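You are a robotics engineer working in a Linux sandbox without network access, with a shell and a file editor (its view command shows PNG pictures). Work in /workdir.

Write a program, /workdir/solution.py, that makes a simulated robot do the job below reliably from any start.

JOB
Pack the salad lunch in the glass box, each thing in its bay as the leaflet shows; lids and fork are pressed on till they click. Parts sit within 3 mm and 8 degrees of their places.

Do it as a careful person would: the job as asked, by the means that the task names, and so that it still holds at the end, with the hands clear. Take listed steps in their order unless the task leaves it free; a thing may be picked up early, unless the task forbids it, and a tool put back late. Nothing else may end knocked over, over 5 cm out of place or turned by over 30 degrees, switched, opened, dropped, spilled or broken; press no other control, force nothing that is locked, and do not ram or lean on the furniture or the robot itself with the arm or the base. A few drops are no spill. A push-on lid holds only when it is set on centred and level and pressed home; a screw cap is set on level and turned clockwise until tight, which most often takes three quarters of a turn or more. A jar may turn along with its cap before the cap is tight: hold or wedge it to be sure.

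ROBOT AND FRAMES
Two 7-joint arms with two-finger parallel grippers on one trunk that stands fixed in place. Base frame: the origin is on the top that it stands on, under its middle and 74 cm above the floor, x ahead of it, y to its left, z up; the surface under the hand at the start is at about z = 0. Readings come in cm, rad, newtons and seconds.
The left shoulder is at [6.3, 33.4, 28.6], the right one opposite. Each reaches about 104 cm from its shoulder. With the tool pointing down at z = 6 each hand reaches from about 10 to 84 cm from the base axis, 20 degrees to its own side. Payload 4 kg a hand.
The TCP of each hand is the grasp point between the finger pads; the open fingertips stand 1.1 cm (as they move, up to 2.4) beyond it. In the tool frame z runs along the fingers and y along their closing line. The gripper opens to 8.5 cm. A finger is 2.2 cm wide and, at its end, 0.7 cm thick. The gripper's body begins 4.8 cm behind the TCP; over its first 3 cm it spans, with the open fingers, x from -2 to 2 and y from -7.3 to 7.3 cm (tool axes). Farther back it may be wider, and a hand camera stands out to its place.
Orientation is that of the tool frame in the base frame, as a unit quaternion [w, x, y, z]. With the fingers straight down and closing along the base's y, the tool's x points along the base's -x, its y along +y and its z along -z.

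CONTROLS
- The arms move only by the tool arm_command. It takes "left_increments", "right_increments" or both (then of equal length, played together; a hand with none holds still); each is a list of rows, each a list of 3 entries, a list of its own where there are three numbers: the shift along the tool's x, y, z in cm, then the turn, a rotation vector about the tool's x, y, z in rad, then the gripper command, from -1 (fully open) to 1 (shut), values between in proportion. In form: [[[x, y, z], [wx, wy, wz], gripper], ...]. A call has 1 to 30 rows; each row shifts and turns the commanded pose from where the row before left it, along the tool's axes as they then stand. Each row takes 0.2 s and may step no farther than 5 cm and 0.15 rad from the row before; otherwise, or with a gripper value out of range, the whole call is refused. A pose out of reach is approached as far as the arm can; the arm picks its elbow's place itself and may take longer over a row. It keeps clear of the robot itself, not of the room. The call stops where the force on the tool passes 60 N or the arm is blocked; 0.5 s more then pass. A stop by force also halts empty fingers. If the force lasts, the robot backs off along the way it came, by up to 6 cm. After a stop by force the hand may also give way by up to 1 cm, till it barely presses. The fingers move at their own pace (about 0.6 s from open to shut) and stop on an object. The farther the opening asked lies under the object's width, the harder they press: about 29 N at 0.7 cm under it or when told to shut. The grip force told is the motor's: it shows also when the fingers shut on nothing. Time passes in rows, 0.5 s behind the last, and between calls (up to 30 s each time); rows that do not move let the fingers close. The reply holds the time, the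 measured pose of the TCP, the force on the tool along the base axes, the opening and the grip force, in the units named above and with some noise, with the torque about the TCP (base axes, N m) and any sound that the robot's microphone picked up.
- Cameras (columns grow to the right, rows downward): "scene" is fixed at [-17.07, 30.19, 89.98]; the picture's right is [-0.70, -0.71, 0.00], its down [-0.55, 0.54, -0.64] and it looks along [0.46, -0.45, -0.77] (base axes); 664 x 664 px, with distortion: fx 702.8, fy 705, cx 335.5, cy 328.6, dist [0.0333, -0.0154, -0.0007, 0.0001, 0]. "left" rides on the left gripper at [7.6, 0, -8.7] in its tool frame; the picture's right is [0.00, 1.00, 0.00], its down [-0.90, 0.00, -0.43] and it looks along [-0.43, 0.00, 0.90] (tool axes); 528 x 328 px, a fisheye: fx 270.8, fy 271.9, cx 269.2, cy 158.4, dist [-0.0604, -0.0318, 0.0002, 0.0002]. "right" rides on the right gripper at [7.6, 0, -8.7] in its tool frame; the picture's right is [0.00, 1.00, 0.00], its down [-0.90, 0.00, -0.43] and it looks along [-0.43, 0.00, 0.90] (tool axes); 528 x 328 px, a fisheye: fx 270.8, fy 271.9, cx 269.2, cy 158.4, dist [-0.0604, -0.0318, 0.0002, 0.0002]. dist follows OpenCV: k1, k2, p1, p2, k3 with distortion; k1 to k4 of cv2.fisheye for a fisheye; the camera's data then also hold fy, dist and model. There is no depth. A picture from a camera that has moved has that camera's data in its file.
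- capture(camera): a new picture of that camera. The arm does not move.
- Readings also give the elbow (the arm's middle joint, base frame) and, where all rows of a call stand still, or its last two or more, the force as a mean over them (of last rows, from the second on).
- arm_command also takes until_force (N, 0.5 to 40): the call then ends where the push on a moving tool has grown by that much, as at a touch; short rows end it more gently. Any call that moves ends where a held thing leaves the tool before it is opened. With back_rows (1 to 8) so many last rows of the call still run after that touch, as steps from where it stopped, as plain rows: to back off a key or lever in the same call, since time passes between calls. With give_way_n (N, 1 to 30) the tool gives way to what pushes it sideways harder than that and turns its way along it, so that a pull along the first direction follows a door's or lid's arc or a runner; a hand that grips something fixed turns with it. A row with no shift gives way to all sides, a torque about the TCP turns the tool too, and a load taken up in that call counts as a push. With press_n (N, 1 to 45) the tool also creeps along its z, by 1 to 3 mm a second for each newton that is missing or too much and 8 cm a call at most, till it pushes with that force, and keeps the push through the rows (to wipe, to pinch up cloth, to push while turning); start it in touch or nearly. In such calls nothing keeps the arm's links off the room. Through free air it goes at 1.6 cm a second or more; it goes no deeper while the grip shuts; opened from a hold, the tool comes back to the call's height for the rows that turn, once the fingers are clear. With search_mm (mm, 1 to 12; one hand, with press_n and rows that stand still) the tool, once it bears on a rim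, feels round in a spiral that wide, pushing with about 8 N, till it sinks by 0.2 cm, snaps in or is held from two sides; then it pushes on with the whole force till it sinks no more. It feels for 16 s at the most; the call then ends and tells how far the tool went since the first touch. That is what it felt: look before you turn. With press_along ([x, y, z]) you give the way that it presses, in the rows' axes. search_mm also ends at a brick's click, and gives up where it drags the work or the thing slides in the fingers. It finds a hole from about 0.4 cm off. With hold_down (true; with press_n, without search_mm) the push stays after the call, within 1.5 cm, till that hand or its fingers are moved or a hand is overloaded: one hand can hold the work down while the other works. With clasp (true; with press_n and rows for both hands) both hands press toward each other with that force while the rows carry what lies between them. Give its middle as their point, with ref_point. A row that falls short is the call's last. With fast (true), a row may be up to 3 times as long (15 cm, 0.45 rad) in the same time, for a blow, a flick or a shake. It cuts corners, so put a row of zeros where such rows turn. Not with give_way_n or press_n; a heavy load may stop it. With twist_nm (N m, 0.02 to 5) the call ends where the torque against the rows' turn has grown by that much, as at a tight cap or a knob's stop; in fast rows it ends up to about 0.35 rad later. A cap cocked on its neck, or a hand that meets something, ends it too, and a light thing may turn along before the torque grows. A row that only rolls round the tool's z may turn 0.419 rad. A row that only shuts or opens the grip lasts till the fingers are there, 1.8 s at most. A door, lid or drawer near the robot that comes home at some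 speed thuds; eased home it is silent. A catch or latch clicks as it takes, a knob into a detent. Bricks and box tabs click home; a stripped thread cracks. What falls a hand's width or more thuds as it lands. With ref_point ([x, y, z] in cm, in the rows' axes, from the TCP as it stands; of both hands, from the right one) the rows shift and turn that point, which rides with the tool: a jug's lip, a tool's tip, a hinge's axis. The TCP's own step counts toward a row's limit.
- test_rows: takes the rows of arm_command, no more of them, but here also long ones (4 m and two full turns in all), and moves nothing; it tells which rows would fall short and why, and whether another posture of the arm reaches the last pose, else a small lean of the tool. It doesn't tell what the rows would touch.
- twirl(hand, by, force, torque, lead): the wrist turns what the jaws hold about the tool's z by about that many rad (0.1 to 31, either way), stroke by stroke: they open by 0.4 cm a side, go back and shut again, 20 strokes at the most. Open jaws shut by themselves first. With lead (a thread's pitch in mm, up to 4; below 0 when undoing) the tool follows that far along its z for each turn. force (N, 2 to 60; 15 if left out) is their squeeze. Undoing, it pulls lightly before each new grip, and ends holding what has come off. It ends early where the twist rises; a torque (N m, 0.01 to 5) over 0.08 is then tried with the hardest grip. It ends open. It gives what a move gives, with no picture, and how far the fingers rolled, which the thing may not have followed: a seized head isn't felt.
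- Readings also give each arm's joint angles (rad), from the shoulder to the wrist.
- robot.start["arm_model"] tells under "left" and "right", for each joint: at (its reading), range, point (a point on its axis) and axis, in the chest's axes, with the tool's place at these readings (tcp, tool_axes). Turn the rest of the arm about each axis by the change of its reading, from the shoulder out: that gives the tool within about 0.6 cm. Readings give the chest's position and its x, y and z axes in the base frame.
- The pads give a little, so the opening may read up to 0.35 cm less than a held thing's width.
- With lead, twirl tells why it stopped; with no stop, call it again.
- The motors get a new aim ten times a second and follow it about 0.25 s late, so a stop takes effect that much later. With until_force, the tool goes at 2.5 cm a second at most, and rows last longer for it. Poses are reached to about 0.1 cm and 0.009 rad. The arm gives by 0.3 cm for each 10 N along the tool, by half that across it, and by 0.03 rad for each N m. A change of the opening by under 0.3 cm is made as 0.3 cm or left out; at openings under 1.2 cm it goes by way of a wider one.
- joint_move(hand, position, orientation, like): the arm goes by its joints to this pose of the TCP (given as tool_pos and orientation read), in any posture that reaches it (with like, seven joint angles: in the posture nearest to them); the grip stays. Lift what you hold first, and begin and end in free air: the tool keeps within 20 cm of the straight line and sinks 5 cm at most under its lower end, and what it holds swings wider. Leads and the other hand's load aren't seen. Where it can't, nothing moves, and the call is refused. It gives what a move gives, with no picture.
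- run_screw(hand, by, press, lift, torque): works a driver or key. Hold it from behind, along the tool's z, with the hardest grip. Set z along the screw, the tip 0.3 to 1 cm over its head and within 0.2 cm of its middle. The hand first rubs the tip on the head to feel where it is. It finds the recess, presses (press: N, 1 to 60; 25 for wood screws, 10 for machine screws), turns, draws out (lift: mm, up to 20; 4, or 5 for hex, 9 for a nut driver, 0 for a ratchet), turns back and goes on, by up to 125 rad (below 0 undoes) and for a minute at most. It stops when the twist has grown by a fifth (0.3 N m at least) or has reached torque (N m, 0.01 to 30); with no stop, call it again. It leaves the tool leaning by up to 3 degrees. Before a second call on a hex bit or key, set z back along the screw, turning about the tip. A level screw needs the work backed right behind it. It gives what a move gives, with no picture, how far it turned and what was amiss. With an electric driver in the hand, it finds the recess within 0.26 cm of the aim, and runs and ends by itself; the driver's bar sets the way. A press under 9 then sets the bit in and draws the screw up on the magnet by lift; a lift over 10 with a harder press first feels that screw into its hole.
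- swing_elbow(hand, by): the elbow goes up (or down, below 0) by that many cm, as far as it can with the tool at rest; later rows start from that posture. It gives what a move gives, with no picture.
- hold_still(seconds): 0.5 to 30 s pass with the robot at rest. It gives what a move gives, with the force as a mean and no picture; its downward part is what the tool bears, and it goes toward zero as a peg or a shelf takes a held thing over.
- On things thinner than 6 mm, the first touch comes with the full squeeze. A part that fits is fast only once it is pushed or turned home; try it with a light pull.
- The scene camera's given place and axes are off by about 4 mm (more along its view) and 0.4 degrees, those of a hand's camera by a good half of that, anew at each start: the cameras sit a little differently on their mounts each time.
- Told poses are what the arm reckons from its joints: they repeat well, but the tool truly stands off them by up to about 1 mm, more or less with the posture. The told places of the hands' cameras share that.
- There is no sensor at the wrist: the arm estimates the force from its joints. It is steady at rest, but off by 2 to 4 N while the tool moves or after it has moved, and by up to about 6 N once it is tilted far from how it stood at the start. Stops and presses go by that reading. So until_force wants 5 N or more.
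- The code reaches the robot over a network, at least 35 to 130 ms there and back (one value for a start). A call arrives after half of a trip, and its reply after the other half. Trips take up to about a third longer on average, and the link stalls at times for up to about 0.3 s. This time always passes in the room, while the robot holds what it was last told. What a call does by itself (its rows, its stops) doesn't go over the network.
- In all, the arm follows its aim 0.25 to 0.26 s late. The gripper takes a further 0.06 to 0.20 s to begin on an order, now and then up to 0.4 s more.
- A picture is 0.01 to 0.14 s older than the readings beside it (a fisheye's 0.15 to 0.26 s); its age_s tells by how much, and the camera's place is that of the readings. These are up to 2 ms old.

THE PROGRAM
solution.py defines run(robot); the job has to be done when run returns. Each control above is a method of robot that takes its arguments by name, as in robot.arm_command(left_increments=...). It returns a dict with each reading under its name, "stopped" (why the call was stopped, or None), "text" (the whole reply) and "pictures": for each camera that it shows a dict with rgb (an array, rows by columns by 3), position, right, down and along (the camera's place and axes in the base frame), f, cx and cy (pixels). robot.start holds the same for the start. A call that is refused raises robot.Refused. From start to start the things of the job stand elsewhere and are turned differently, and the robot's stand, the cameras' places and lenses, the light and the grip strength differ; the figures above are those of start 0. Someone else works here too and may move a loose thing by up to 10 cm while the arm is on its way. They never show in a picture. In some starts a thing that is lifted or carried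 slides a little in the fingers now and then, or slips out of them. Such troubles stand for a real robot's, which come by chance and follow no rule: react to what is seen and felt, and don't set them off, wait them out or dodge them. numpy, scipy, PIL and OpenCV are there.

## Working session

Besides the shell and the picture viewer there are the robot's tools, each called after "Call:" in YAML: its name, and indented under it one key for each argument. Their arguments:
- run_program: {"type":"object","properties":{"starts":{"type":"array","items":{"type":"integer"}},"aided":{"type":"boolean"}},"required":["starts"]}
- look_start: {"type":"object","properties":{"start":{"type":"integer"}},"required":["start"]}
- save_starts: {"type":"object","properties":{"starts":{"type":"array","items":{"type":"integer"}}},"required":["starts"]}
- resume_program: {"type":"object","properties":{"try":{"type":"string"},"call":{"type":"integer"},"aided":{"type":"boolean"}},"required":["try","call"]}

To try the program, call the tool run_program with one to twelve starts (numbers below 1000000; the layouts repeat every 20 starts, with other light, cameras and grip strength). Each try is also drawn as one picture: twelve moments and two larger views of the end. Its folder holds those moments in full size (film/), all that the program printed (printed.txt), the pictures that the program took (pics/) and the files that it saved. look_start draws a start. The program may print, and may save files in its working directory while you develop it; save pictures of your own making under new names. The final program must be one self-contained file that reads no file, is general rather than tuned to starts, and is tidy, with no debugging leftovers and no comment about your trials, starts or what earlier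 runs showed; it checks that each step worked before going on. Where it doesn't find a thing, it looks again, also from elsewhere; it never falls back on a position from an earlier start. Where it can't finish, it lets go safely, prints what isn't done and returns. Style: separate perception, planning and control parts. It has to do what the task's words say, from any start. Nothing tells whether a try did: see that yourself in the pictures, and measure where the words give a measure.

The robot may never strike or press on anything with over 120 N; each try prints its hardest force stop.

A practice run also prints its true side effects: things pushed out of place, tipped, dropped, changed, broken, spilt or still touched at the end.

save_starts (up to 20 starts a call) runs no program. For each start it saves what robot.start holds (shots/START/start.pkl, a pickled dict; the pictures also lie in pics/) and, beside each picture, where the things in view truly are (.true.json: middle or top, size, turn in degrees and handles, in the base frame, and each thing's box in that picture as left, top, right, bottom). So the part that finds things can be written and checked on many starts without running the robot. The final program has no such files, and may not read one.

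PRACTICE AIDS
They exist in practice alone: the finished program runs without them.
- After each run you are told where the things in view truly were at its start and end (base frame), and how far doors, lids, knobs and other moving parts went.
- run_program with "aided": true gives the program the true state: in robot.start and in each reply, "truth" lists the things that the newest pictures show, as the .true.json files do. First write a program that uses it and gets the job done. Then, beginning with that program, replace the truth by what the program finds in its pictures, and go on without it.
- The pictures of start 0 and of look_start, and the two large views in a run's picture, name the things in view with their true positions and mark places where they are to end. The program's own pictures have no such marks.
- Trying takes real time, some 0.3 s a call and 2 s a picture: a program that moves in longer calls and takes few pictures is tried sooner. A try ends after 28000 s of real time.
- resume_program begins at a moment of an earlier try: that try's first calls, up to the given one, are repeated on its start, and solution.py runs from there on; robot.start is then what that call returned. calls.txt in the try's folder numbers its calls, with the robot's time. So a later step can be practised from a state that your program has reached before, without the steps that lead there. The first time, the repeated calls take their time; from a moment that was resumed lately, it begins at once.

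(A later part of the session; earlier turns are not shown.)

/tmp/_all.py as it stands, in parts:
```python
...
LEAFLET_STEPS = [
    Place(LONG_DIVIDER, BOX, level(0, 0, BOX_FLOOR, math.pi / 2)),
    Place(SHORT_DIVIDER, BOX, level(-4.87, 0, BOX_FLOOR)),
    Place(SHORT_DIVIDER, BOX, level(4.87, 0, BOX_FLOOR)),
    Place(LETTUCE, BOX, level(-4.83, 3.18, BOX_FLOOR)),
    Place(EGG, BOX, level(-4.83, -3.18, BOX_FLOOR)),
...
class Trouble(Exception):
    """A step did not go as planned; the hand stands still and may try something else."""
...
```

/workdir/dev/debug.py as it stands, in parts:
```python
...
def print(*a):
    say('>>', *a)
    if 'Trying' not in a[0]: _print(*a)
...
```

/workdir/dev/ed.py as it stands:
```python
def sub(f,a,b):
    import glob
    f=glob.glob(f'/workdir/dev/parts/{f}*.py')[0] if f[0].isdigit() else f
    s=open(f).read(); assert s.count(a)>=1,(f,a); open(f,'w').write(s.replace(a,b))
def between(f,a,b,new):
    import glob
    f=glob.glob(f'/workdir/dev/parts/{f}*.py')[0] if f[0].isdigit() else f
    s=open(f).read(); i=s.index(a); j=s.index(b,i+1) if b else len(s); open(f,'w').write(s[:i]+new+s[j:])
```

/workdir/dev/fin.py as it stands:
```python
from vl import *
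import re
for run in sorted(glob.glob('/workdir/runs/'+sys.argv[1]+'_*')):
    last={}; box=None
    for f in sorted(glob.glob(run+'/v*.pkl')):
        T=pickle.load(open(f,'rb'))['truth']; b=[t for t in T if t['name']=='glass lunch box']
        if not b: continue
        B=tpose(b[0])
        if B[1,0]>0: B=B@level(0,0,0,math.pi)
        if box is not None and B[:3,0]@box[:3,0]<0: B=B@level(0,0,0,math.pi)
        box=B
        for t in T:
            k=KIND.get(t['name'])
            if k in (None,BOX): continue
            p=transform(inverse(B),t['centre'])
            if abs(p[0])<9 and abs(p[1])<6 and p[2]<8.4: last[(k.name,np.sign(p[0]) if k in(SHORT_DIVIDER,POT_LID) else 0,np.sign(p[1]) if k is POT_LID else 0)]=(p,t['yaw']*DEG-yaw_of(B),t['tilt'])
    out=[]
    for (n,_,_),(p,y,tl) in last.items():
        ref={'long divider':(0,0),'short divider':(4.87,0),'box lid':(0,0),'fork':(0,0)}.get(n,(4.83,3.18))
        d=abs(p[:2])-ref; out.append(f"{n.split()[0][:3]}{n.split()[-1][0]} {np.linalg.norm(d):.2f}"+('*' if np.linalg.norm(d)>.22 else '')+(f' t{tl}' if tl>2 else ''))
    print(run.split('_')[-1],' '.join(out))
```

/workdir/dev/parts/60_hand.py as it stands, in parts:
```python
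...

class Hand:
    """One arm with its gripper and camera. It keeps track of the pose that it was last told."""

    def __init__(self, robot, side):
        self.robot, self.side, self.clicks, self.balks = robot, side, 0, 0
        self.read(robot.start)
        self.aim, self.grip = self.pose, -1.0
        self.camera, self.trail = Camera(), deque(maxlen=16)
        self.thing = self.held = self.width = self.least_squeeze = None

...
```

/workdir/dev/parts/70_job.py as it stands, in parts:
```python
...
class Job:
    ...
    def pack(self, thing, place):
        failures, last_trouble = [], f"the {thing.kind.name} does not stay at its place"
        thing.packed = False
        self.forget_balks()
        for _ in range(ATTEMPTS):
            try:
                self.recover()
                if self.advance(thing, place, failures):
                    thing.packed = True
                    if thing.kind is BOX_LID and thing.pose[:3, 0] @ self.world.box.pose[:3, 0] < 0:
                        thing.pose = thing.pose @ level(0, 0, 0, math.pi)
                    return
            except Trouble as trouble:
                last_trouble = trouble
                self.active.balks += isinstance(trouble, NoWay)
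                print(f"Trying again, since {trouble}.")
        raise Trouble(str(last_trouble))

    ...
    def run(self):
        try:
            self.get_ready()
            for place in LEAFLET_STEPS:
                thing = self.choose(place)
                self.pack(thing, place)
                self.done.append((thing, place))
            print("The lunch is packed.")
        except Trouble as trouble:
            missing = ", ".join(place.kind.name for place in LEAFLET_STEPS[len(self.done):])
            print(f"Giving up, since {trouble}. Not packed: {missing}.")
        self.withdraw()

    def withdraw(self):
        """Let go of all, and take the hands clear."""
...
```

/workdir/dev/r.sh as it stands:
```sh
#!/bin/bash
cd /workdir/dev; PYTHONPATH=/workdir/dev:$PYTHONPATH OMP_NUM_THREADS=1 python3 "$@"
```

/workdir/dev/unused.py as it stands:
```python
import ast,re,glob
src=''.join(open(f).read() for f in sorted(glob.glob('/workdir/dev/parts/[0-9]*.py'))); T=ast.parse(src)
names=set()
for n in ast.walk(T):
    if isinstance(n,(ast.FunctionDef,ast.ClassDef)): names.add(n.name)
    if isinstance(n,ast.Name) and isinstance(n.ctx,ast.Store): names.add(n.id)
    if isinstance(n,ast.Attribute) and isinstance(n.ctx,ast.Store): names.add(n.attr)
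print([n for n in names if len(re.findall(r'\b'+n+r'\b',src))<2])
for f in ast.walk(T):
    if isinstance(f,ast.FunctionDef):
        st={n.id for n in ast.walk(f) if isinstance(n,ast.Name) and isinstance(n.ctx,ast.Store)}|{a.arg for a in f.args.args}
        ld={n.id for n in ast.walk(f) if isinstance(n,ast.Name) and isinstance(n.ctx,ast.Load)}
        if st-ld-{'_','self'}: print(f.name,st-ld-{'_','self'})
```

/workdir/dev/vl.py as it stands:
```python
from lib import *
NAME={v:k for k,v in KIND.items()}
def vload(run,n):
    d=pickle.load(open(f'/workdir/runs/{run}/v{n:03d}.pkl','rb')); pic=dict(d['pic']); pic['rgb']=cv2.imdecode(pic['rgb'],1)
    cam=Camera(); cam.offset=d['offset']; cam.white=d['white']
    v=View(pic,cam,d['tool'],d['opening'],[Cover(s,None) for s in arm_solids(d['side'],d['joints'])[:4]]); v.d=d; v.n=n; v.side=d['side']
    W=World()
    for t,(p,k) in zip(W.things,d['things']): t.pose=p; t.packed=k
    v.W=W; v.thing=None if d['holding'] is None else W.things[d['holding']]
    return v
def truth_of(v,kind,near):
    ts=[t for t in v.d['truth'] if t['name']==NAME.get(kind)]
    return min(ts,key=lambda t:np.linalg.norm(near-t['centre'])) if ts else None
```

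```bash
cd /workdir/dev; cat parts/20_views.py parts/41_paths.py
```

```text
# =============================================================================================
# Perception: pictures and colours
# =============================================================================================

DARK_LEVEL = 5

# How much a pixel looks like each material. The measures are logarithms of colour ratios, taken
# against the table top: green to red, green to blue, and a hue that shadows leave unchanged.
MATERIALS = {
    "green": lambda gr, gb, hue: ramp(hue, 0.24, 0.48) * ramp(gr, 0.10, 0.22),
    "leaf": lambda gr, gb, hue: ramp(gb + 0.5 * gr, 0.2, 0.65) * ramp(gr, -0.06, 0.04),
    "board": lambda gr, gb, hue: ramp(hue, 0.06, 0.17),
    "yolk": lambda gr, gb, hue: ramp(gb, 0.25, 0.8) * ramp(-gr, -0.02, 0.08) * ramp(hue, -0.08, 0.06),
    "red": lambda gr, gb, hue: ramp(-hue, 0.04, 0.22),
    "pale": lambda gr, gb, hue: ramp(-abs(hue - 0.02), -0.17, -0.08),
    "glass": lambda gr, gb, hue: np.ones_like(hue),
}


class Camera:
    """What has been learnt about a hand's camera: how it sits on its mount and what white is."""

    def __init__(self):
        self.offset = np.zeros(6)
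        self.white = np.ones(3, np.float32)

    def balance(self, views):
        """Take the bare table top, which fills most of these views, as white."""
        x, y = np.meshgrid(np.arange(4, 50.0), np.arange(-55, 56.0))
        table = np.stack([x, y, 0 * x], -1).reshape(-1, 3)
        colours = np.vstack([view.sample(view.smooth, view.project(table[view.shows(table)])[None])[0]
                             for view in views]) + DARK_LEVEL
        colours = colours[(colours.max(1) < 250) & (colours.min(1) > 40)]
        ratios = np.log(colours / colours[:, 1:2])
        typical = np.median(ratios, 0)
        for width in (0.12, 0.08, 0.05):
            typical = np.median(ratios[abs(ratios - typical).max(1) < width], 0)
        self.white = np.exp(typical).astype(np.float32)


class View:
    """One picture of a hand's fisheye camera."""

    def __init__(self, picture, camera, tool, opening, covers=()):
        self.covers = list(covers)
        self.rgb, self.camera, self.tool, self.opening = picture["rgb"], camera, tool, opening
        u, _, vt = np.linalg.svd(np.array([picture[axis] for axis in ("right", "down", "along")]).T)
        self.told = frame(picture["position"], u @ vt)
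        self.focal = np.array([picture["f"], picture["fy"]])
        self.centre = np.array([picture["cx"], picture["cy"]]) - 0.5
        self.lens = np.r_[np.asarray(picture["dist"])[3::-1], 1.0]
        self.smooth = cv2.GaussianBlur(self.rgb.astype(np.float32), (0, 0), 0.7)
        self.layers = {}
        self.clear = self.clear_of_hand()

    @property
    def pose(self):
        return nudged(self.told, self.camera.offset)

    @property
    def eye(self):
        return self.pose[:3, 3]

    def project(self, points):
        """The pixels of points in the base frame."""
        pose = self.pose
        local = (points - pose[:3, 3]) @ pose[:3, :3]
        radius = np.hypot(local[..., 0], local[..., 1]) + 1e-9
        angle = np.minimum(np.arctan2(radius, local[..., 2]), 1.25)
        bent = angle * np.polyval(self.lens, angle ** 2)
        return local[..., :2] * (bent / radius)[..., None] * self.focal + self.centre

    def clear_of_hand(self):
        """The pixels that the lens covers and the gripper leaves free."""
        rows, columns = self.rgb.shape[:2]
        mask = np.zeros((rows, columns), np.uint8)
        cv2.circle(mask, np.rint(self.centre).astype(int), int(0.88 * self.focal[0]), 1, -1)
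        mask[:3], mask[-3:] = 0, 0
        for part in gripper_parts(self.opening):
            outline = cv2.convexHull(np.rint(self.project(transform(self.tool, part))).astype(np.int32))
            cv2.fillConvexPoly(mask, outline, 0)
            cv2.polylines(mask, [outline], True, 0, 5)
        return mask

    @staticmethod
    def sample(image, pixels):
        pixels = pixels.astype(np.float32)
        return cv2.remap(image, pixels[..., 0], pixels[..., 1], cv2.INTER_LINEAR,
                         borderMode=cv2.BORDER_REPLICATE)

    def shows(self, points):
        """Which points fall on clear pixels."""
        pixels = np.rint(self.project(points)).astype(int)
        rows, columns = self.clear.shape
        return self.clear[pixels[..., 1].clip(0, rows - 1), pixels[..., 0].clip(0, columns - 1)] > 0

    def hue_at(self, points):
        colour = self.sample(self.smooth, self.project(points)[None])[0].mean(0)
        red, green, blue = (colour + DARK_LEVEL) / self.camera.white
        return math.log(green / red) + 0.38 * math.log(green / blue)

    def layer(self, material):
        """Per pixel: brightness, two colour differences, and the likeness to a material."""
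        if material not in self.layers:
            red, green, blue = cv2.split((self.smooth + DARK_LEVEL) / self.camera.white)
            gr, gb = (cv2.GaussianBlur(np.log(green / other), (0, 0), 0.6) for other in (red, blue))
            likeness = MATERIALS[material](gr, gb, gr + 0.38 * gb)
            self.layers[material] = cv2.merge([(red + 2 * green + blue) / 4, 2 * (green - red),
                                               0.8 * (green - blue), likeness.astype(np.float32)])
        return self.layers[material]


# =============================================================================================
# Planning: ways through the air
# =============================================================================================

HANDY = 56.0
CLUTTER = [block(64, 130, 0, 7, x=28)]
LEAFLET_ZONE = [block(30, 100, 0, top, x=x) for top, x in ((10, 56), (19, 61), (28, 66))]
DETOURS = np.array([(0, 0, 6), (0, 0, 14), (0, 0, 24), (-8, 0, 6), (8, 0, 6)])
JOINT_WEIGHTS = np.array([1, 1.5, 0.7, 1, 0.5, 0.5, 0.25])


def reach_to(side, point):
    return math.dist(point[:2], SHOULDERS[side][:2])


def postures(side, tool):
    """The postures that reach a tool pose, the easiest first."""
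    found = (solve_posture(side, tool, swivel) for swivel in SWIVELS)
    return sorted((posture for posture in found if posture), key=lambda posture: posture.strain)


def arm_solids(side, joints):
    """An arm as an obstacle for the other one."""
    tool, posture = posture_at(side, joints)
    middles = np.vstack([arm_balls(side, posture)[1::2], transform(tool, [(0, 0, -20), (0, 0, -8)])])
    return [Solid(frame(middle), (12, 12, 12), 6) for middle in middles]


def hand_gap(tool, solids):
    return gap(transform(tool, HAND_BALLS[:, :3]), HAND_BALLS[:, 3], solids)


def arm_gap(side, posture, solids):
    return gap(arm_balls(side, posture)[3:], ARM_RADIUS, solids)


def clearances(side, joints, fingers, solids):
    """How far arm, hand and the given points of the tool frame are from each of the solids."""
    tool, posture = posture_at(side, joints)
    arm = arm_balls(side, posture)[3:]
    points = np.vstack([transform(tool, fingers), transform(tool, HAND_BALLS[:, :3]), arm])
    radii = np.r_[np.zeros(len(fingers)), HAND_BALLS[:, 3], np.full(len(arm), ARM_RADIUS)]
    return np.array([(solid.distance(points) - radii).min() for solid in solids])


def swings_clear(side, start, end, fingers, solids, margins):
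    """Whether a move by the joints from one posture to another keeps the margins from the solids."""
    steps = max(3, int(abs(end - start).max() / 0.12))
    return all((clearances(side, start + share * (end - start), fingers, solids) > margins).all()
               for share in np.linspace(0, 1, steps + 1)[1:-1])


@functools.lru_cache(maxsize=None)
def hubs(side):
    """Postures with the fingers down, spread over the arm's room."""
    spots = ((32, 48), (34, 14), (20, 12), (14, 18), (4, 18), (34, -10))
    tools = [frame((x, y * OUTWARD[side], z), tool_axes(yaw * DEG * OUTWARD[side]))
             for x, y in spots for z in (22, 36) for yaw in (180, 90, -90)]
    return [posture for tool in tools for posture in postures(side, tool)[:1]]


def pieces(side, start, end):
    """The stops of a move by the joints, so many that the tool goes nearly straight between them."""
    middle = (start + end) / 2
    first, halfway, last = (posture_at(side, joints)[0][:3, 3] for joints in (start, middle, end))
    if math.dist(halfway, (first + last) / 2) < 12 and halfway[2] > min(first[2], last[2]) - 3.5:
        return [Stop(*posture_at(side, end))]
    return pieces(side, start, middle) + pieces(side, middle, end)


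def route(side, start, stop, fingers, solids, trail=()):
    """The stops of a clear way from the joint angles at the start to a last stop, or None.

    The shortest way is sought over hubs, poses near its ends and the trail along which the arm came,
    leaving out legs that prove blocked.
    """
    nodes, clear = [start, stop.posture.joints], set()
    margins = np.minimum(SWING_MARGIN, np.min([clearances(side, each, fingers, solids) for each in nodes], 0) - 0.3)
    if swings_clear(side, *nodes, fingers, solids, margins):
        return pieces(side, *nodes)[:-1] + [stop]
    detours = [posture for tool in (posture_at(side, start)[0], stop.tool) for shift in DETOURS
               for posture in postures(side, shifted(tool, shift))[:3]]
    nodes += [joints for joints in [posture.joints for posture in detours + hubs(side)] + list(trail)
              if (clearances(side, joints, fingers, solids) > margins).all()]
    lengths = cdist(nodes * JOINT_WEIGHTS, nodes * JOINT_WEIGHTS) + 0.3
    for _ in range(600):
        distances, following = dijkstra(lengths, indices=1, return_predecessors=True)
        if math.isinf(distances[0]):
            break
        legs = [(0, following[0])]
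        while legs[-1][1] != 1:
            legs.append((legs[-1][1], following[legs[-1][1]]))
        for a, b in (leg for leg in legs if leg not in clear):
            if not swings_clear(side, nodes[a], nodes[b], fingers, solids, margins):
                lengths[a, b] = lengths[b, a] = math.inf
                break
            clear.add((a, b))
        else:
            return [each for a, b in legs for each in pieces(side, nodes[a], nodes[b])][:-1] + [stop]
    return None


def viewing_pose(target, azimuth, slant, distance):
    """The tool pose at which the hand's camera sees the target in the clear part of its picture."""
    axes = tool_axes(azimuth, slant - 17 * DEG)
    camera = target - distance * tool_axes(azimuth, slant)[:, 2]
    return frame(camera - axes @ CAMERA_MOUNT[:3, 3], axes)


def viewpoints(side, target, distance, slants, fingers, solids):
    """For each azimuth from which the hand can look at the target, a stop from which it does."""
    found = {}
    for azimuth, slant in itertools.product(np.arange(-180, 180, 20) * DEG, slants):
        tool = viewing_pose(target, azimuth, slant * DEG, distance)
        for posture in [] if azimuth in found else postures(side, tool)[:2]:
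            if azimuth not in found and posture.strain < 0.8 and clearances(
                    side, posture.joints, fingers, solids).min() > SWING_MARGIN + 0.3:
                found[azimuth] = Stop(tool, posture)
    return found


def next_azimuth(stops, used, joints):
    """The viewpoint that adds most to those used so far, without a needless swing of the arm."""
    def cost(azimuth):
        apart = min((abs(wrapped(azimuth - other)) for other in used), default=math.pi)
        posture = stops[azimuth].posture
        return posture.strain + 0.15 * abs(posture.joints - joints).max() + 3 * max(0, 1.6 - apart)
    return min(stops, key=cost)


def easy_stop(side, tool):
    return Stop(tool, postures(side, tool)[0])


def parking_stop(side):
    return easy_stop(side, frame((16, 63 * OUTWARD[side], 30), tool_axes(-110 * DEG * OUTWARD[side])))


def survey_stop(side, x, y, height):
    """A stop at which the camera looks down from above a point."""
    axes = tool_axes(math.pi, -12 * DEG)
    return easy_stop(side, frame((x, y, height) - axes @ CAMERA_MOUNT[:3, 3], axes))
```

```bash
cd /workdir/dev; cat > /tmp/e.py <<'E'
from ed import *
sub('60','''class Hand:
''','''class DeadEnd(Exception):
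    """A step has failed so often that the job cannot be finished."""


class Hand:
''')
sub('70','''        raise Trouble(str(last_trouble))''','''        raise DeadEnd(str(last_trouble))''')
between('70','''            print("The lunch is packed.")''','''        self.withdraw()
''','''            print("The lunch is packed.")
        except (Trouble, DeadEnd) as trouble:
            missing = [place.kind.name for thing, place in self.done if not thing.packed]
            missing += [place.kind.name for place in LEAFLET_STEPS[len(self.done):]]
            print(f"Giving up, since {trouble}. Not packed: {', '.join(missing)}.")
''')
E
python3 - < /tmp/e.py; awk 'length>120' parts/*.py; python3 unused.py; ./build.sh; tail -34 parts/70_job.py; cp -r parts /tmp/parts_1945
```

```text
[]
2379 ../solution.py
        covered = [place.holder for _, place in self.done if place.kind is POT_LID]
        if not self.world.one(BOX_LID).packed:
            for thing, place in self.done:
                if thing.kind not in DIVIDERS + tuple(covered):
                    self.pack(thing, place)

    def run(self):
        try:
            self.get_ready()
            for place in LEAFLET_STEPS:
                thing = self.choose(place)
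                self.pack(thing, place)
                self.done.append((thing, place))
            print("The lunch is packed.")
        except (Trouble, DeadEnd) as trouble:
            missing = [place.kind.name for thing, place in self.done if not thing.packed]
            missing += [place.kind.name for place in LEAFLET_STEPS[len(self.done):]]
            print(f"Giving up, since {trouble}. Not packed: {', '.join(missing)}.")
        self.withdraw()

    def withdraw(self):
        """Let go of all, and take the hands clear."""
        for hand in (self.active, self.other(self.active)):
            try:
                self.rise(hand)
                if hand.thing and hand.holds():
                    self.put_aside(hand)
                self.park(hand)
            except Trouble as trouble:
                print(f"The {hand.side} hand stays where it is, since {trouble}.")


def run(robot):
    Job(robot).run()
```

Call:
run_program:
  starts: [88,89,90,91,92,93,94,95,96,97,98,99]
  aided: true

```text
start 88: the program ran to its end; ended at 1067 s after 508 calls; force stops 0; side effects: none; picture: runs/042_start88/film.png
truly, at the start (base frame, cm): glass lunch box middle [23.5, 13.3, 3.2], turned -10.0 degrees; long divider middle [33.9, 48.5, 3.6], turned 0.0 degrees; short divider middle [33.9, 43.2, 3.6], turned 0.0 degrees; short divider middle [33.9, 37.9, 3.6], turned 0.0 degrees; lettuce chunk middle [44.5, 34.1, 2.8], turned -20.0 degrees; boiled egg half middle [29.7, 30.2, 2.3], turned 86.0 degrees; dressing pot middle [42.7, -1.3, 2.3], turned -23.0 degrees; bacon pot middle [31.9, -8.2, 2.9], turned 160.0 degrees; pot lid middle [23.3, -18.3, 1.8], turned -97.0 degrees; pot lid middle [22.7, -28.9, 1.8], turned -93.0 degrees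; lunch box lid middle [42.4, -21.6, 2.6], turned -180.0 degrees; travel fork middle [23.5, 42.8, 1.7], turned -88.0 degrees; lunch leaflet middle [58.5, 8.3, 13.3], turned -90.0 degrees; prep board middle [32.1, -17.8, 0.6], turned -93.0 degrees; prep board middle [31.9, 38.0, 1.1], turned -90.0 degrees
truly, at the end (base frame, cm): glass lunch box middle [23.5, 13.3, 3.2], turned -10.0 degrees; long divider middle [23.5, 13.3, 3.1], turned -100.0 degrees; lettuce chunk middle [19.3, 17.3, 2.6], turned -11.0 degrees; boiled egg half middle [18.1, 11.1, 1.8], turned -10.0 degrees; dressing pot middle [28.8, 15.6, 2.4], turned 131.0 degrees; pot lid middle [28.8, 15.6, 3.9], turned 163.0 degrees; lunch box lid middle [23.5, 13.3, 7.1], turned 170.0 degrees; travel fork middle [23.5, 13.3, 8.2], turned -10.0 degrees; prep board middle [31.9, 38.0, 1.1], turned -90.0 degrees
The lunch is packed.

start 89: the program ran to its end; ended at 1110 s after 529 calls; force stops 0; side effects: none; picture: runs/042_start89/film.png
truly, at the start (base frame, cm): glass lunch box middle [29.4, -8.2, 3.2], turned -171.0 degrees; long divider middle [34.4, 28.8, 3.6], turned -2.0 degrees; short divider middle [34.2, 23.5, 3.6], turned -2.0 degrees; short divider middle [34.1, 18.2, 3.6], turned -2.0 degrees; lettuce chunk middle [44.8, 13.3, 2.7], turned -84.0 degrees; boiled egg half middle [23.1, 7.2, 2.3], turned 73.0 degrees; dressing pot middle [23.6, -21.6, 2.4], turned 123.0 degrees; bacon pot middle [23.1, -33.5, 2.9], turned -90.0 degrees; pot lid middle [19.0, -42.2, 1.6], turned 82.0 degrees; pot lid middle [23.1, -49.6, 1.8], turned -90.0 degrees; lunch box lid middle [39.9, -46.4, 2.6], turned -125.0 degrees; travel fork middle [23.8, 23.5, 1.7], turned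 -90.0 degrees; lunch leaflet middle [59.4, -2.1, 13.3], turned -91.0 degrees; prep board middle [31.9, -38.0, 0.6], turned -90.0 degrees; prep board middle [32.1, 18.4, 1.1], turned -92.0 degrees
truly, at the end (base frame, cm): glass lunch box middle [29.4, -8.2, 3.2], turned -171.0 degrees; long divider middle [29.4, -8.2, 3.1], turned -80.0 degrees; lettuce chunk middle [34.7, -10.5, 2.6], turned -171.0 degrees; boiled egg half middle [33.7, -4.3, 1.8], turned -171.0 degrees; dressing pot middle [25.3, -12.1, 2.4], turned -54.0 degrees; bacon pot middle [24.2, -5.8, 2.4], turned -54.0 degrees; pot lid middle [25.3, -12.1, 3.9], turned 138.0 degrees; pot lid middle [24.2, -5.8, 3.9], turned 71.0 degrees; lunch box lid middle [29.4, -8.2, 7.1], turned 9.0 degrees; travel fork middle [29.4, -8.2, 8.2], turned -171.0 degrees; prep board middle [31.9, -38.0, 0.6], turned -90.0 degrees
The lunch is packed.

start 90: the program ran to its end; ended at 1011 s after 497 calls; force stops 0; side effects: none; picture: runs/042_start90/film.png
truly, at the start (base frame, cm): glass lunch box middle [32.4, 0.4, 3.2], turned 7.0 degrees; long divider middle [33.9, 38.5, 3.6], turned 0.0 degrees; short divider middle [33.9, 33.2, 3.6], turned 0.0 degrees; short divider middle [33.9, 27.9, 3.6], turned 0.0 degrees; lettuce chunk middle [40.2, 22.7, 3.1], turned -113.0 degrees; boiled egg half middle [26.4, 17.4, 2.3], turned 73.0 degrees; dressing pot middle [23.1, -16.0, 2.9], turned -90.0 degrees; bacon pot middle [43.0, -14.0, 2.9], turned 134.0 degrees; pot lid middle [15.3, -25.3, 0.6], turned -171.0 degrees; pot lid middle [23.1, -39.6, 1.8], turned -90.0 degrees; lunch box lid middle [38.2, -37.7, 2.6], turned -84.0 degrees; travel fork middle [23.0, 24.7, 1.7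], turned 177.0 degrees; lunch leaflet middle [59.2, 4.0, 13.3], turned -93.0 degrees; prep board middle [31.9, -28.0, 0.6], turned -90.0 degrees; prep board middle [31.9, 28.0, 1.1], turned -90.0 degrees
truly, at the end (base frame, cm): glass lunch box middle [32.4, 0.4, 3.2], turned 7.0 degrees; long divider middle [32.4, 0.3, 3.1], turned -83.0 degrees; boiled egg half middle [36.8, 4.0, 1.8], turned -173.0 degrees; bacon pot middle [27.3, 3.0, 2.4], turned 160.0 degrees; pot lid middle [27.3, 3.0, 3.9], turned 53.0 degrees; lunch box lid middle [32.4, 0.4, 7.1], turned 7.0 degrees; travel fork middle [32.4, 0.4, 8.2], turned -173.0 degrees
The lunch is packed.

start 91: the program ran to its end; ended at 1133 s after 560 calls; force stops 0; side effects: none; picture: runs/042_start91/film.png
truly, at the start (base frame, cm): glass lunch box middle [32.8, 11.0, 3.2], turned 13.0 degrees; long divider middle [33.9, 48.5, 3.6], turned 0.0 degrees; short divider middle [33.9, 43.2, 3.6], turned 0.0 degrees; short divider middle [33.9, 37.9, 3.6], turned 0.0 degrees; lettuce chunk middle [45.1, 31.7, 2.7], turned 164.0 degrees; boiled egg half middle [29.9, 32.2, 2.3], turned 163.0 degrees; dressing pot middle [23.1, -6.0, 2.9], turned -90.0 degrees; bacon pot middle [33.1, 0.4, 2.1], turned -27.0 degrees; pot lid middle [15.4, -20.5, 0.6], turned 102.0 degrees; pot lid middle [23.1, -29.6, 1.8], turned -90.0 degrees; lunch box lid middle [43.5, -23.1, 2.6], turned -158.0 degrees; travel fork middle [22.8, 47.5, 1.7], turned -78.0 degrees; lunch leaflet middle [60.0, 11.6, 13.3], turned -89.0 degrees; prep board middle [31.9, 38.0, 1.1], turned -90.0 degrees; prep board middle [31.9, -18.0, 0.6], turned -90.0 degrees
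truly, at the end (base frame, cm): glass lunch box middle [32.8, 11.0, 3.2], turned 13.0 degrees; lettuce chunk middle [38.2, 9.1, 2.6], turned -167.0 degrees; lunch box lid middle [32.8, 11.0, 7.1], turned 13.0 degrees; travel fork middle [32.8, 11.0, 8.2], turned -167.0 degrees; prep board middle [31.9, 38.0, 1.1], turned -90.0 degrees
The lunch is packed.

start 92: the program ran to its end; ended at 1041 s after 499 calls; force stops 0; side effects: none; picture: runs/042_start92/film.png
truly, at the start (base frame, cm): glass lunch box middle [22.8, 12.9, 3.2], turned -178.0 degrees; long divider middle [34.8, 47.7, 3.6], turned -2.0 degrees; short divider middle [34.6, 42.4, 3.6], turned -2.0 degrees; short divider middle [34.4, 37.1, 3.6], turned -2.0 degrees; lettuce chunk middle [43.0, 25.7, 3.1], turned 42.0 degrees; boiled egg half middle [24.8, 27.1, 2.3], turned -99.0 degrees; dressing pot middle [40.8, -1.3, 2.3], turned -20.0 degrees; bacon pot middle [22.7, -13.6, 2.9], turned -90.0 degrees; pot lid middle [7.6, -21.6, 0.6], turned 157.0 degrees; pot lid middle [22.7, -29.7, 1.8], turned -90.0 degrees; lunch box lid middle [38.1, -19.3, 2.6], turned 88.0 degrees; travel fork middle [24.2, 42.4, 1.7], turned -90.0 degrees; lunch leaflet middle [60.0, 12.7, 13.3], turned -90.0 degrees; prep board middle [31.5, -18.1, 0.6], turned -90.0 degrees; prep board middle [32.4, 37.3, 1.1], turned -92.0 degrees
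truly, at the end (base frame, cm): glass lunch box middle [22.8, 12.9, 3.2], turned -178.0 degrees; long divider middle [22.8, 12.9, 3.1], turned -88.0 degrees; boiled egg half middle [27.5, 16.3, 1.8], turned -178.0 degrees; bacon pot middle [17.8, 16.0, 2.4], turned 165.0 degrees; pot lid middle [17.8, 16.0, 3.9], turned 133.0 degrees; lunch box lid middle [22.8, 12.9, 7.1], turned -178.0 degrees; travel fork middle [22.8, 12.9, 8.2], turned -178.0 degrees; prep board middle [32.4, 37.3, 1.1], turned -92.0 degrees
The lunch is packed.

start 93: the program ran to its end; ended at 1416 s after 658 calls; force stops 0; side effects: none; picture: runs/042_start93/film.png
truly, at the start (base frame, cm): glass lunch box middle [26.0, -4.4, 3.2], turned 0.0 degrees; long divider middle [28.2, 40.7, 3.6], turned 11.0 degrees; short divider middle [29.2, 35.5, 3.6], turned 11.0 degrees; short divider middle [30.2, 30.3, 3.6], turned 11.0 degrees; lettuce chunk middle [38.6, 20.7, 3.1], turned -51.0 degrees; boiled egg half middle [27.2, 25.4, 2.3], turned 15.0 degrees; dressing pot middle [19.7, -17.8, 2.9], turned -76.0 degrees; bacon pot middle [17.9, -24.5, 2.9], turned -89.0 degrees; pot lid middle [18.0, -32.4, 1.8], turned -89.0 degrees; pot lid middle [18.1, -40.6, 1.8], turned -89.0 degrees; lunch box lid middle [31.5, -28.8, 2.6], turned -89.0 degrees; travel fork middle [19.0, 33.1, 1.7], turned -77.0 degrees; lunch leaflet middle [54.2, 2.4, 13.3], turned -89.0 degrees; prep board middle [26.7, -28.9, 0.6], turned -89.0 degrees
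truly, at the end (base frame, cm): glass lunch box middle [26.0, -4.5, 3.2], turned 0.0 degrees; boiled egg half middle [21.1, -7.8, 1.8], turned -1.0 degrees; lunch box lid middle [26.0, -4.5, 7.1], turned -180.0 degrees; travel fork middle [26.0, -4.5, 8.2], turned 0.0 degrees
The lunch is packed.

start 94: the program ran to its end; ended at 1369 s after 642 calls; force stops 0; side effects: none; picture: runs/042_start94/film.png
truly, at the start (base frame, cm): glass lunch box middle [30.4, 4.5, 3.2], turned 1.0 degrees; long divider middle [28.9, 43.5, 3.6], turned 0.0 degrees; short divider middle [28.9, 38.2, 3.6], turned 0.0 degrees; short divider middle [28.9, 32.9, 3.6], turned 0.0 degrees; lettuce chunk middle [31.7, 19.9, 3.1], turned 124.0 degrees; boiled egg half middle [21.7, 24.6, 2.3], turned -15.0 degrees; dressing pot middle [25.2, -4.9, 2.1], turned 9.0 degrees; bacon pot middle [18.1, -18.5, 2.9], turned -90.0 degrees; pot lid middle [-0.4, -22.3, 0.6], turned 91.0 degrees; pot lid middle [19.0, -29.0, 1.8], turned 157.0 degrees; lunch box lid middle [31.7, -23.0, 2.6], turned -90.0 degrees; travel fork middle [18.5, 37.8, 1.7], turned -88.0 degrees; lunch leaflet middle [53.4, 7.6, 13.3], turned -88.0 degrees; prep board middle [26.9, 33.0, 1.1], turned -90.0 degrees; prep board middle [26.9, -23.0, 0.6], turned -90.0 degrees
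truly, at the end (base frame, cm): glass lunch box middle [30.4, 4.5, 3.2], turned 1.0 degrees; long divider middle [30.4, 4.6, 3.1], turned -89.0 degrees; boiled egg half middle [35.2, 7.9, 1.8], turned -178.0 degrees; lunch box lid middle [30.4, 4.5, 7.1], turned 1.0 degrees; travel fork middle [30.4, 4.5, 8.2], turned -179.0 degrees; prep board middle [26.9, 33.0, 1.1], turned -90.0 degrees
The lunch is packed.

start 95: the program ran to its end; ended at 1001 s after 490 calls; force stops 0; side effects: none; picture: runs/042_start95/film.png
truly, at the start (base frame, cm): glass lunch box middle [29.0, 11.1, 3.2], turned -98.0 degrees; long divider middle [34.4, 49.4, 3.6], turned -3.0 degrees; short divider middle [34.1, 44.1, 3.6], turned -3.0 degrees; short divider middle [33.8, 38.8, 3.6], turned -3.0 degrees; lettuce chunk middle [30.3, 28.6, 3.1], turned -114.0 degrees; boiled egg half middle [22.8, 31.7, 2.3], turned -105.0 degrees; dressing pot middle [23.1, -6.0, 2.9], turned -90.0 degrees; bacon pot middle [23.1, -13.5, 2.9], turned -90.0 degrees; pot lid middle [15.3, -21.8, 0.6], turned -124.0 degrees; pot lid middle [25.0, -29.7, 1.8], turned -135.0 degrees; lunch box lid middle [36.7, -18.0, 2.6], turned -90.0 degrees; travel fork middle [23.7, 44.3, 1.7], turned -91.0 degrees; lunch leaflet middle [57.7, 17.6, 13.3], turned -85.0 degrees; prep board middle [31.8, 39.0, 1.1], turned -93.0 degrees; prep board middle [31.9, -18.0, 0.6], turned -90.0 degrees
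truly, at the end (base frame, cm): glass lunch box middle [29.0, 11.1, 3.2], turned -98.0 degrees; short divider middle [29.6, 15.9, 3.1], turned -98.0 degrees; boiled egg half middle [26.5, 16.3, 1.8], turned -98.0 degrees; lunch box lid middle [29.0, 11.1, 7.1], turned -98.0 degrees; travel fork middle [29.0, 11.1, 8.2], turned -98.0 degrees; prep board middle [31.8, 39.0, 1.1], turned -93.0 degrees
The lunch is packed.

start 96: the program ran to its end; ended at 1148 s after 546 calls; force stops 0; side effects: none; picture: runs/042_start96/film.png
truly, at the start (base frame, cm): glass lunch box middle [23.9, 3.2, 3.2], turned 9.0 degrees; long divider middle [29.9, 43.0, 3.6], turned -8.0 degrees; short divider middle [29.1, 37.8, 3.6], turned -8.0 degrees; short divider middle [28.3, 32.5, 3.6], turned -8.0 degrees; lettuce chunk middle [28.6, 20.6, 3.1], turned 113.0 degrees; boiled egg half middle [18.5, 20.8, 2.3], turned -122.0 degrees; dressing pot middle [26.5, -9.9, 2.9], turned -134.0 degrees; bacon pot middle [34.8, -14.3, 2.9], turned -9.0 degrees; pot lid middle [8.1, -23.6, 0.6], turned -149.0 degrees; pot lid middle [18.1, -34.6, 1.8], turned -90.0 degrees; lunch box lid middle [32.1, -33.1, 2.6], turned -100.0 degrees; travel fork middle [18.7, 38.9, 1.7], turned -96.0 degrees; lunch leaflet middle [53.2, 12.2, 13.3], turned -92.0 degrees; prep board middle [26.9, -23.0, 0.6], turned -90.0 degrees; prep board middle [26.4, 32.9, 1.1], turned -98.0 degrees
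truly, at the end (base frame, cm): glass lunch box middle [23.9, 3.2, 3.2], turned 9.0 degrees; long divider middle [23.9, 3.2, 3.1], turned -81.0 degrees; short divider middle [19.1, 2.4, 3.1], turned 9.0 degrees; dressing pot middle [19.6, -0.7, 2.4], turned -26.0 degrees; bacon pot middle [18.6, 5.7, 2.4], turned 88.0 degrees; pot lid middle [19.6, -0.7, 3.9], turned -48.0 degrees; lunch box lid middle [23.9, 3.2, 7.1], turned 10.0 degrees; travel fork middle [23.9, 3.2, 8.2], turned -171.0 degrees; prep board middle [26.4, 32.9, 1.1], turned -98.0 degrees
The lunch is packed.

start 97: the program ran to its end; ended at 1971 s after 831 calls; force stops 0; side effects: none; picture: runs/042_start97/film.png
truly, at the start (base frame, cm): glass lunch box middle [27.7, 9.9, 3.2], turned -86.0 degrees; long divider middle [36.7, 49.2, 3.6], turned -10.0 degrees; short divider middle [35.7, 44.0, 3.6], turned -10.0 degrees; short divider middle [34.8, 38.8, 3.6], turned -10.0 degrees; lettuce chunk middle [44.9, 34.6, 2.8], turned -1.0 degrees; boiled egg half middle [31.3, 27.3, 2.3], turned 38.0 degrees; dressing pot middle [22.6, -5.0, 2.9], turned 115.0 degrees; bacon pot middle [43.2, -8.6, 2.9], turned 131.0 degrees; pot lid middle [19.6, -17.1, 1.8], turned -50.0 degrees; pot lid middle [23.1, -29.6, 1.8], turned -90.0 degrees; lunch box lid middle [40.4, -24.9, 2.5], turned 100.0 degrees; travel fork middle [25.4, 45.4, 1.7], turned -98.0 degrees; lunch leaflet middle [58.9, 9.7, 13.3], turned -92.0 degrees; prep board middle [31.9, -18.0, 0.6], turned -90.0 degrees; prep board middle [32.8, 39.2, 1.1], turned -100.0 degrees
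truly, at the end (base frame, cm): glass lunch box middle [27.7, 9.9, 3.2], turned -86.0 degrees; long divider middle [27.7, 9.9, 3.1], turned 4.0 degrees; short divider middle [36.2, 43.7, 3.6], turned -10.0 degrees; short divider middle [27.3, 14.8, 3.1], turned -86.0 degrees; lettuce chunk middle [45.1, 34.6, 2.7], turned -2.0 degrees; boiled egg half middle [31.3, 27.3, 2.3], turned 38.0 degrees; dressing pot middle [22.6, -5.0, 2.9], turned 115.0 degrees; bacon pot middle [43.2, -8.6, 2.9], turned 131.0 degrees; pot lid middle [19.6, -17.1, 1.8], turned -50.0 degrees; pot lid middle [23.1, -29.6, 1.8], turned -90.0 degrees; lunch box lid middle [40.4, -24.9, 2.5], turned 100.0 degrees; travel fork middle [25.4, 45.4, 1.7], turned -98.0 degrees; prep board middle [32.8, 39.2, 1.1], turned -100.0 degrees
Giving up, since the short divider did not pass from hand to hand. Not packed: short divider, lettuce, egg, dressing pot, bacon pot, pot lid, pot lid, box lid, fork.

start 98: the program ran to its end; ended at 1164 s after 576 calls; force stops 0; side effects: none; picture: runs/042_start98/film.png
truly, at the start (base frame, cm): glass lunch box middle [25.3, 4.9, 3.2], turned -142.0 degrees; long divider middle [33.9, 43.5, 3.6], turned 0.0 degrees; short divider middle [33.9, 38.2, 3.6], turned 0.0 degrees; short divider middle [33.9, 32.9, 3.6], turned 0.0 degrees; lettuce chunk middle [45.1, 28.8, 2.7], turned -154.0 degrees; boiled egg half middle [29.4, 27.9, 2.3], turned -170.0 degrees; dressing pot middle [23.1, -11.0, 2.9], turned -90.0 degrees; bacon pot middle [24.4, -17.6, 2.9], turned 72.0 degrees; pot lid middle [18.4, -27.3, 1.4], turned 74.0 degrees; pot lid middle [23.1, -34.6, 1.8], turned -90.0 degrees; lunch box lid middle [42.0, -28.8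, 2.6], turned 42.0 degrees; travel fork middle [22.5, 40.7, 1.7], turned -92.0 degrees; lunch leaflet middle [60.5, 12.2, 13.3], turned -90.0 degrees; prep board middle [31.9, -23.0, 0.6], turned -90.0 degrees; prep board middle [31.9, 33.0, 1.1], turned -90.0 degrees
truly, at the end (base frame, cm): glass lunch box middle [25.3, 4.9, 3.2], turned -142.0 degrees; short divider middle [21.4, 1.9, 3.1], turned -142.0 degrees; boiled egg half middle [27.1, 10.4, 1.8], turned -142.0 degrees; dressing pot middle [23.3, -0.6, 2.4], turned -20.0 degrees; pot lid middle [23.3, -0.6, 3.9], turned -168.0 degrees; lunch box lid middle [25.3, 4.9, 7.1], turned 38.0 degrees; travel fork middle [25.3, 4.9, 8.2], turned -142.0 degrees; prep board middle [31.9, 33.0, 1.1], turned -90.0 degrees
The lunch is packed.

start 99: the program ran to its end; ended at 994 s after 488 calls; force stops 0; side effects: none; picture: runs/042_start99/film.png
truly, at the start (base frame, cm): glass lunch box middle [26.8, 2.2, 3.2], turned 179.0 degrees; long divider middle [33.9, 43.5, 3.6], turned 0.0 degrees; short divider middle [33.9, 38.2, 3.6], turned 0.0 degrees; short divider middle [33.9, 32.9, 3.6], turned 0.0 degrees; lettuce chunk middle [37.8, 20.8, 3.1], turned 125.0 degrees; boiled egg half middle [29.0, 17.1, 1.3], turned 10.0 degrees; dressing pot middle [23.1, -11.0, 2.9], turned -90.0 degrees; bacon pot middle [24.7, -18.2, 2.9], turned -14.0 degrees; pot lid middle [20.7, -26.6, 1.8], turned -90.0 degrees; pot lid middle [23.1, -34.6, 1.8], turned -90.0 degrees; lunch box lid middle [42.8, -30.9, 2.5], turned -54.0 degrees; travel fork middle [23.3, 43.7, 1.7], turned -106.0 degrees; lunch leaflet middle [58.1, 16.8, 13.3], turned -88.0 degrees; prep board middle [31.9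, -23.0, 0.6], turned -90.0 degrees; prep board middle [31.9, 33.0, 1.1], turned -90.0 degrees
truly, at the end (base frame, cm): glass lunch box middle [26.8, 2.2, 3.2], turned 179.0 degrees; long divider middle [26.8, 2.2, 3.1], turned -91.0 degrees; short divider middle [21.9, 2.3, 3.1], turned 0.0 degrees; boiled egg half middle [22.0, -1.0, 1.8], turned 1.0 degrees; dressing pot middle [31.7, 5.3, 2.4], turned -155.0 degrees; pot lid middle [31.7, 5.3, 3.9], turned -72.0 degrees; lunch box lid middle [26.8, 2.2, 7.1], turned 179.0 degrees; travel fork middle [26.8, 2.2, 8.2], turned 0.0 degrees; prep board middle [31.9, 33.0, 1.1], turned -90.0 degrees
The lunch is packed.
```

```bash
cd /workdir/dev; ./r.sh fin.py 042; cut -c1-175 ../runs/042_start97/log.txt | head -75; grep -h ">> Trying" ../runs/042_start97/log.txt | sed 's/^#[0-9]* //' | sort | uniq -c
```

```text
start88 lond 0.00 shod 0.05 shod 0.05 letl 0.03 egge 0.13 drep 0.01 bacp 0.13 potl 0.01 potl 0.13 boxl 0.00 forf 0.00
start89 lond 0.00 shod 0.04 shod 0.12 letl 0.09 egge 0.03 drep 0.17 bacp 0.07 potl 0.17 potl 0.07 boxl 0.00 forf 0.00
start90 lond 0.10 shod 0.10 shod 0.07 letl 0.07 egge 0.15 drep 0.16 bacp 0.09 potl 0.16 potl 0.09 boxl 0.00 forf 0.00
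start91 lond 0.10 shod 0.06 shod 0.05 letl 0.11 egge 0.02 drep 0.22* bacp 0.09 potl 0.22* potl 0.09 boxl 0.00 forf 0.00
start92 lond 0.00 shod 0.07 shod 0.07 letl 0.12 egge 0.06 drep 0.15 bacp 0.11 potl 0.15 potl 0.11 boxl 0.00 forf 0.00
start93 lond 0.00 shod 0.10 t180 shod 0.07 letl 0.07 egge 0.14 drep 0.13 bacp 0.07 potl 0.13 potl 0.07 boxl 0.00 forf 0.00
start94 lond 0.10 shod 0.07 shod 0.03 letl 0.02 egge 0.14 drep 0.07 bacp 0.13 potl 0.07 potl 0.13 boxl 0.00 forf 0.00
start95 lond 0.00 shod 0.08 shod 0.08 letl 0.06 egge 0.03 drep 0.08 bacp 0.05 potl 0.08 potl 0.05 boxl 0.00 forf 0.00
start96 lond 0.00 shod 0.11 shod 0.04 letl 0.07 egge 0.12 drep 0.03 bacp 0.12 potl 0.03 potl 0.12 boxl 0.00 forf 0.00
start97 lond 0.00 shod 0.07
start98 lond 0.10 shod 0.14 shod 0.06 letl 0.15 egge 0.05 drep 0.15 bacp 0.22 potl 0.15 potl 0.22 boxl 0.00 forf 0.00
start99 lond 0.00 shod 0.03 shod 0.09 letl 0.04 egge 0.13 drep 0.02 bacp 0.17 potl 0.02 potl 0.17 boxl 0.00 forf 0.00
#56 ready [array([ 0.16,  0.13,  0.54, -0.  ,  0.  ,  0.  ]), array([-0.04, -0.05,  0.46, -0.  ,  0.  ,  0.  ])]
#65 measure long divider True [17, 18] (0.75, 187) [36.69 49.15  3.6 ] err [-0.01 -0.05 -0.  ] y-0 t0/0
#65   follow short divider False [17, 18] (0.24, 142) err [-0.15 -0.01  0.04] y-2 t6/0
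#65 search short divider True [17, 18] [34.75 38.58  3.25] err [-0.05 -0.22 -0.35] y-0 t1/0
#65 plan long divider left  w1.1 final cost 0.0+0.0+0.1 lean 0/0 open 3.1/1.8 0.0s
#73   grip True 1.15 25.6 last look 19 (0.48, 100) err [-0.02 -0.08 -0.  ] y0 t0/0
#79   follow glass box True [20] (0.89, 181) err [-0.04  0.04 -0.05] y0 t0/0
#82     touch [ 0.02 -0.05  0.62] z 5.38
#82   let go off [ 0.02 -0.05  0.02] 1.13 25.4
#92 measure long divider True [21, 22] (0.72, 181) [27.67  9.94  3.1 ] err [-0.03  0.04  0.  ] y0 t0/0
#99 measure short divider True [23, 24] (0.75, 155) [34.78 38.71  3.6 ] err [-0.02 -0.09 -0.  ] y-0 t0/0
#99 plan short divider left  w0.3 final cost 0.3+0.0+0.0 lean 10/10 open 2.3/1.5 0.0s
#107   grip True 0.32 21.6 last look 25 (0.59, 100) err [-0.03 -0.15 -0.  ] y0 t0/0
#113   follow glass box True [26] (0.67, 175) err [-0.03  0.   -0.05] y0 t0/0
#119     touch [-0.    0.04  0.6 ] z 5.34
#119   let go off [ 0.    0.04 -0.  ] 0.32 21.4
#129 measure short divider True [27, 28] (0.59, 98) [27.3  14.76  3.1 ] err [ 0.   -0.04  0.  ] y1 t0/0
#129 plan short divider None 0.1s
#136 measure short divider True [29, 30] (0.76, 153) [35.74 43.9   3.6 ] err [ 0.04 -0.1   0.  ] y-0 t0/0
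#136 plan short divider left HANDOVER w0.3 final cost 2.7+0.5+0.0 lean 10/20 open 2.3/1.5 1.2s
#144   grip True 0.32 21.3 last look 31 (0.74, 82) err [ 0.04 -0.14  0.  ] y0 t0/0
#151     touch [ 0.07 -0.56  2.08] z 23.46
#152     touch [ 0.05 -0.36  1.49] z 22.87
#154 >> Trying again, since the short divider did not pass from hand to hand.
#161     touch [-0.    0.03  0.6 ] z 6.54
#161   let go off [-0.01  0.03  0.01] 0.32 21.1
#171 measure short divider True [32, 33] (0.78, 154) [35.73 43.74  3.56] err [ 0.03 -0.06 -0.04] y-0 t7/6
#171 plan short divider left HANDOVER w0.3 final cost 2.7+0.5+0.0 lean 12/20 open 2.3/1.5 1.1s
#179   grip True 0.32 21.0 last look 34 (0.72, 82) err [ 0.02 -0.12 -0.04] y0 t7/6
#186     touch [ 0.02 -0.51  1.75] z 23.17
#187     touch [-0.04 -0.43  1.42] z 22.84
#189 >> Trying again, since the short divider did not pass from hand to hand.
#196     touch [-0.04 -0.06  0.62] z 6.45
#196   let go off [-0.04 -0.06  0.03] 0.32 21.5
#206 measure short divider True [35, 36] (0.78, 156) [35.74 43.71  3.56] err [ 0.04 -0.09 -0.04] y-0 t7/7
#206 plan short divider left HANDOVER w0.3 final cost 2.7+0.5+0.0 lean 12/20 open 2.3/1.5 1.1s
#214   grip True 0.37 21.8 last look 37 (0.71, 82) err [ 0.03 -0.15 -0.04] y0 t7/7
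#221     touch [-0.09 -0.48  1.89] z 23.26
#222     touch [ 0.02 -0.35  1.6 ] z 22.97
#224 >> Trying again, since the short divider did not pass from hand to hand.
#231     touch [ 0.02 -0.05  0.58] z 6.49
#231   let go off [ 0.02 -0.03 -0.01] 0.32 21.3
#241 measure short divider True [38, 39] (0.77, 156) [35.75 43.7   3.56] err [ 0.05 -0.   -0.04] y-0 t7/7
#241 plan short divider left HANDOVER w0.3 final cost 2.7+0.5+0.0 lean 12/20 open 2.3/1.5 1.2s
#249   grip True 0.37 21.5 last look 40 (0.72, 82) err [ 0.05 -0.03 -0.04] y0 t7/7
#256     touch [-0.02 -0.52  1.69] z 23.05
#257     touch [ 0.05 -0.37  1.45] z 22.81
#259 >> Trying again, since the short divider did not pass from hand to hand.
#266     touch [ 0.05 -0.02  0.63] z 6.50
#266   let go off [ 0.05 -0.02  0.03] 0.32 21.5
#276 measure short divider True [41, 42] (0.77, 155) [35.78 43.7   3.56] err [-0.02 -0.   -0.04] y-0 t7/7
#276 plan short divider left HANDOVER w0.3 final cost 2.7+0.4+0.0 lean 12/20 open 2.3/1.5 1.2s
#284   grip True 0.37 21.4 last look 43 (0.75, 82) err [-0.03 -0.03 -0.04] y0 t7/7
#291     touch [-0.03 -0.44  1.68] z 23.00
#292     touch [ 0.01 -0.37  1.33] z 22.65
#294 >> Trying again, since the short divider did not pass from hand to hand.
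#301     touch [ 0.04 -0.02  0.59] z 6.46
#301   let go off [ 0.04 -0.02  0.  ] 0.32 21.7
#311 measure short divider True [44, 45] (0.77, 156) [35.79 43.71  3.56] err [-0.11  0.01 -0.04] y0 t7/7
#311 plan short divider left HANDOVER w0.3 final cost 2.7+0.4+0.0 lean 12/20 open 2.3/1.5 1.1s
#319   grip True 0.37 21.2 last look 46 (0.65, 82) err [-0.12 -0.05 -0.04] y0 t7/7
#326     touch [-0.01 -0.42  1.74] z 23.04
#327     touch [-0.02 -0.33  1.38] z 22.68
#329 >> Trying again, since the short divider did not pass from hand to hand.
#336     touch [-0.01 -0.05  0.61] z 6.52
#336   let go off [-0.   -0.05  0.01] 0.37 21.9
#346 measure short divider True [47, 48] (0.78, 156) [35.8  43.69  3.56] err [-0.1  -0.01 -0.04] y-0 t7/7
#346 plan short divider left HANDOVER w0.3 final cost 2.7+0.4+0.0 lean 12/20 open 2.3/1.5 1.2s
#354   grip True 0.37 21.7 last look 49 (0.65, 82) err [-0.11 -0.08 -0.04] y0 t7/7
#361     touch [-0.06 -0.49  1.78] z 23.05
#362     touch [ 0.04 -0.37  1.51] z 22.78
#364 >> Trying again, since the short divider did not pass from hand to hand.
#371     touch [ 0.03 -0.02  0.59] z 6.50
#371   let go off [ 0.03 -0.02 -0.01] 0.32 21.7
#381 measure short divider True [50, 51] (0.78, 156) [35.81 43.69  3.56] err [-0.09 -0.01 -0.04] y-0 t7/7
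     20 >> Trying again, since the short divider did not pass from hand to hand.
```

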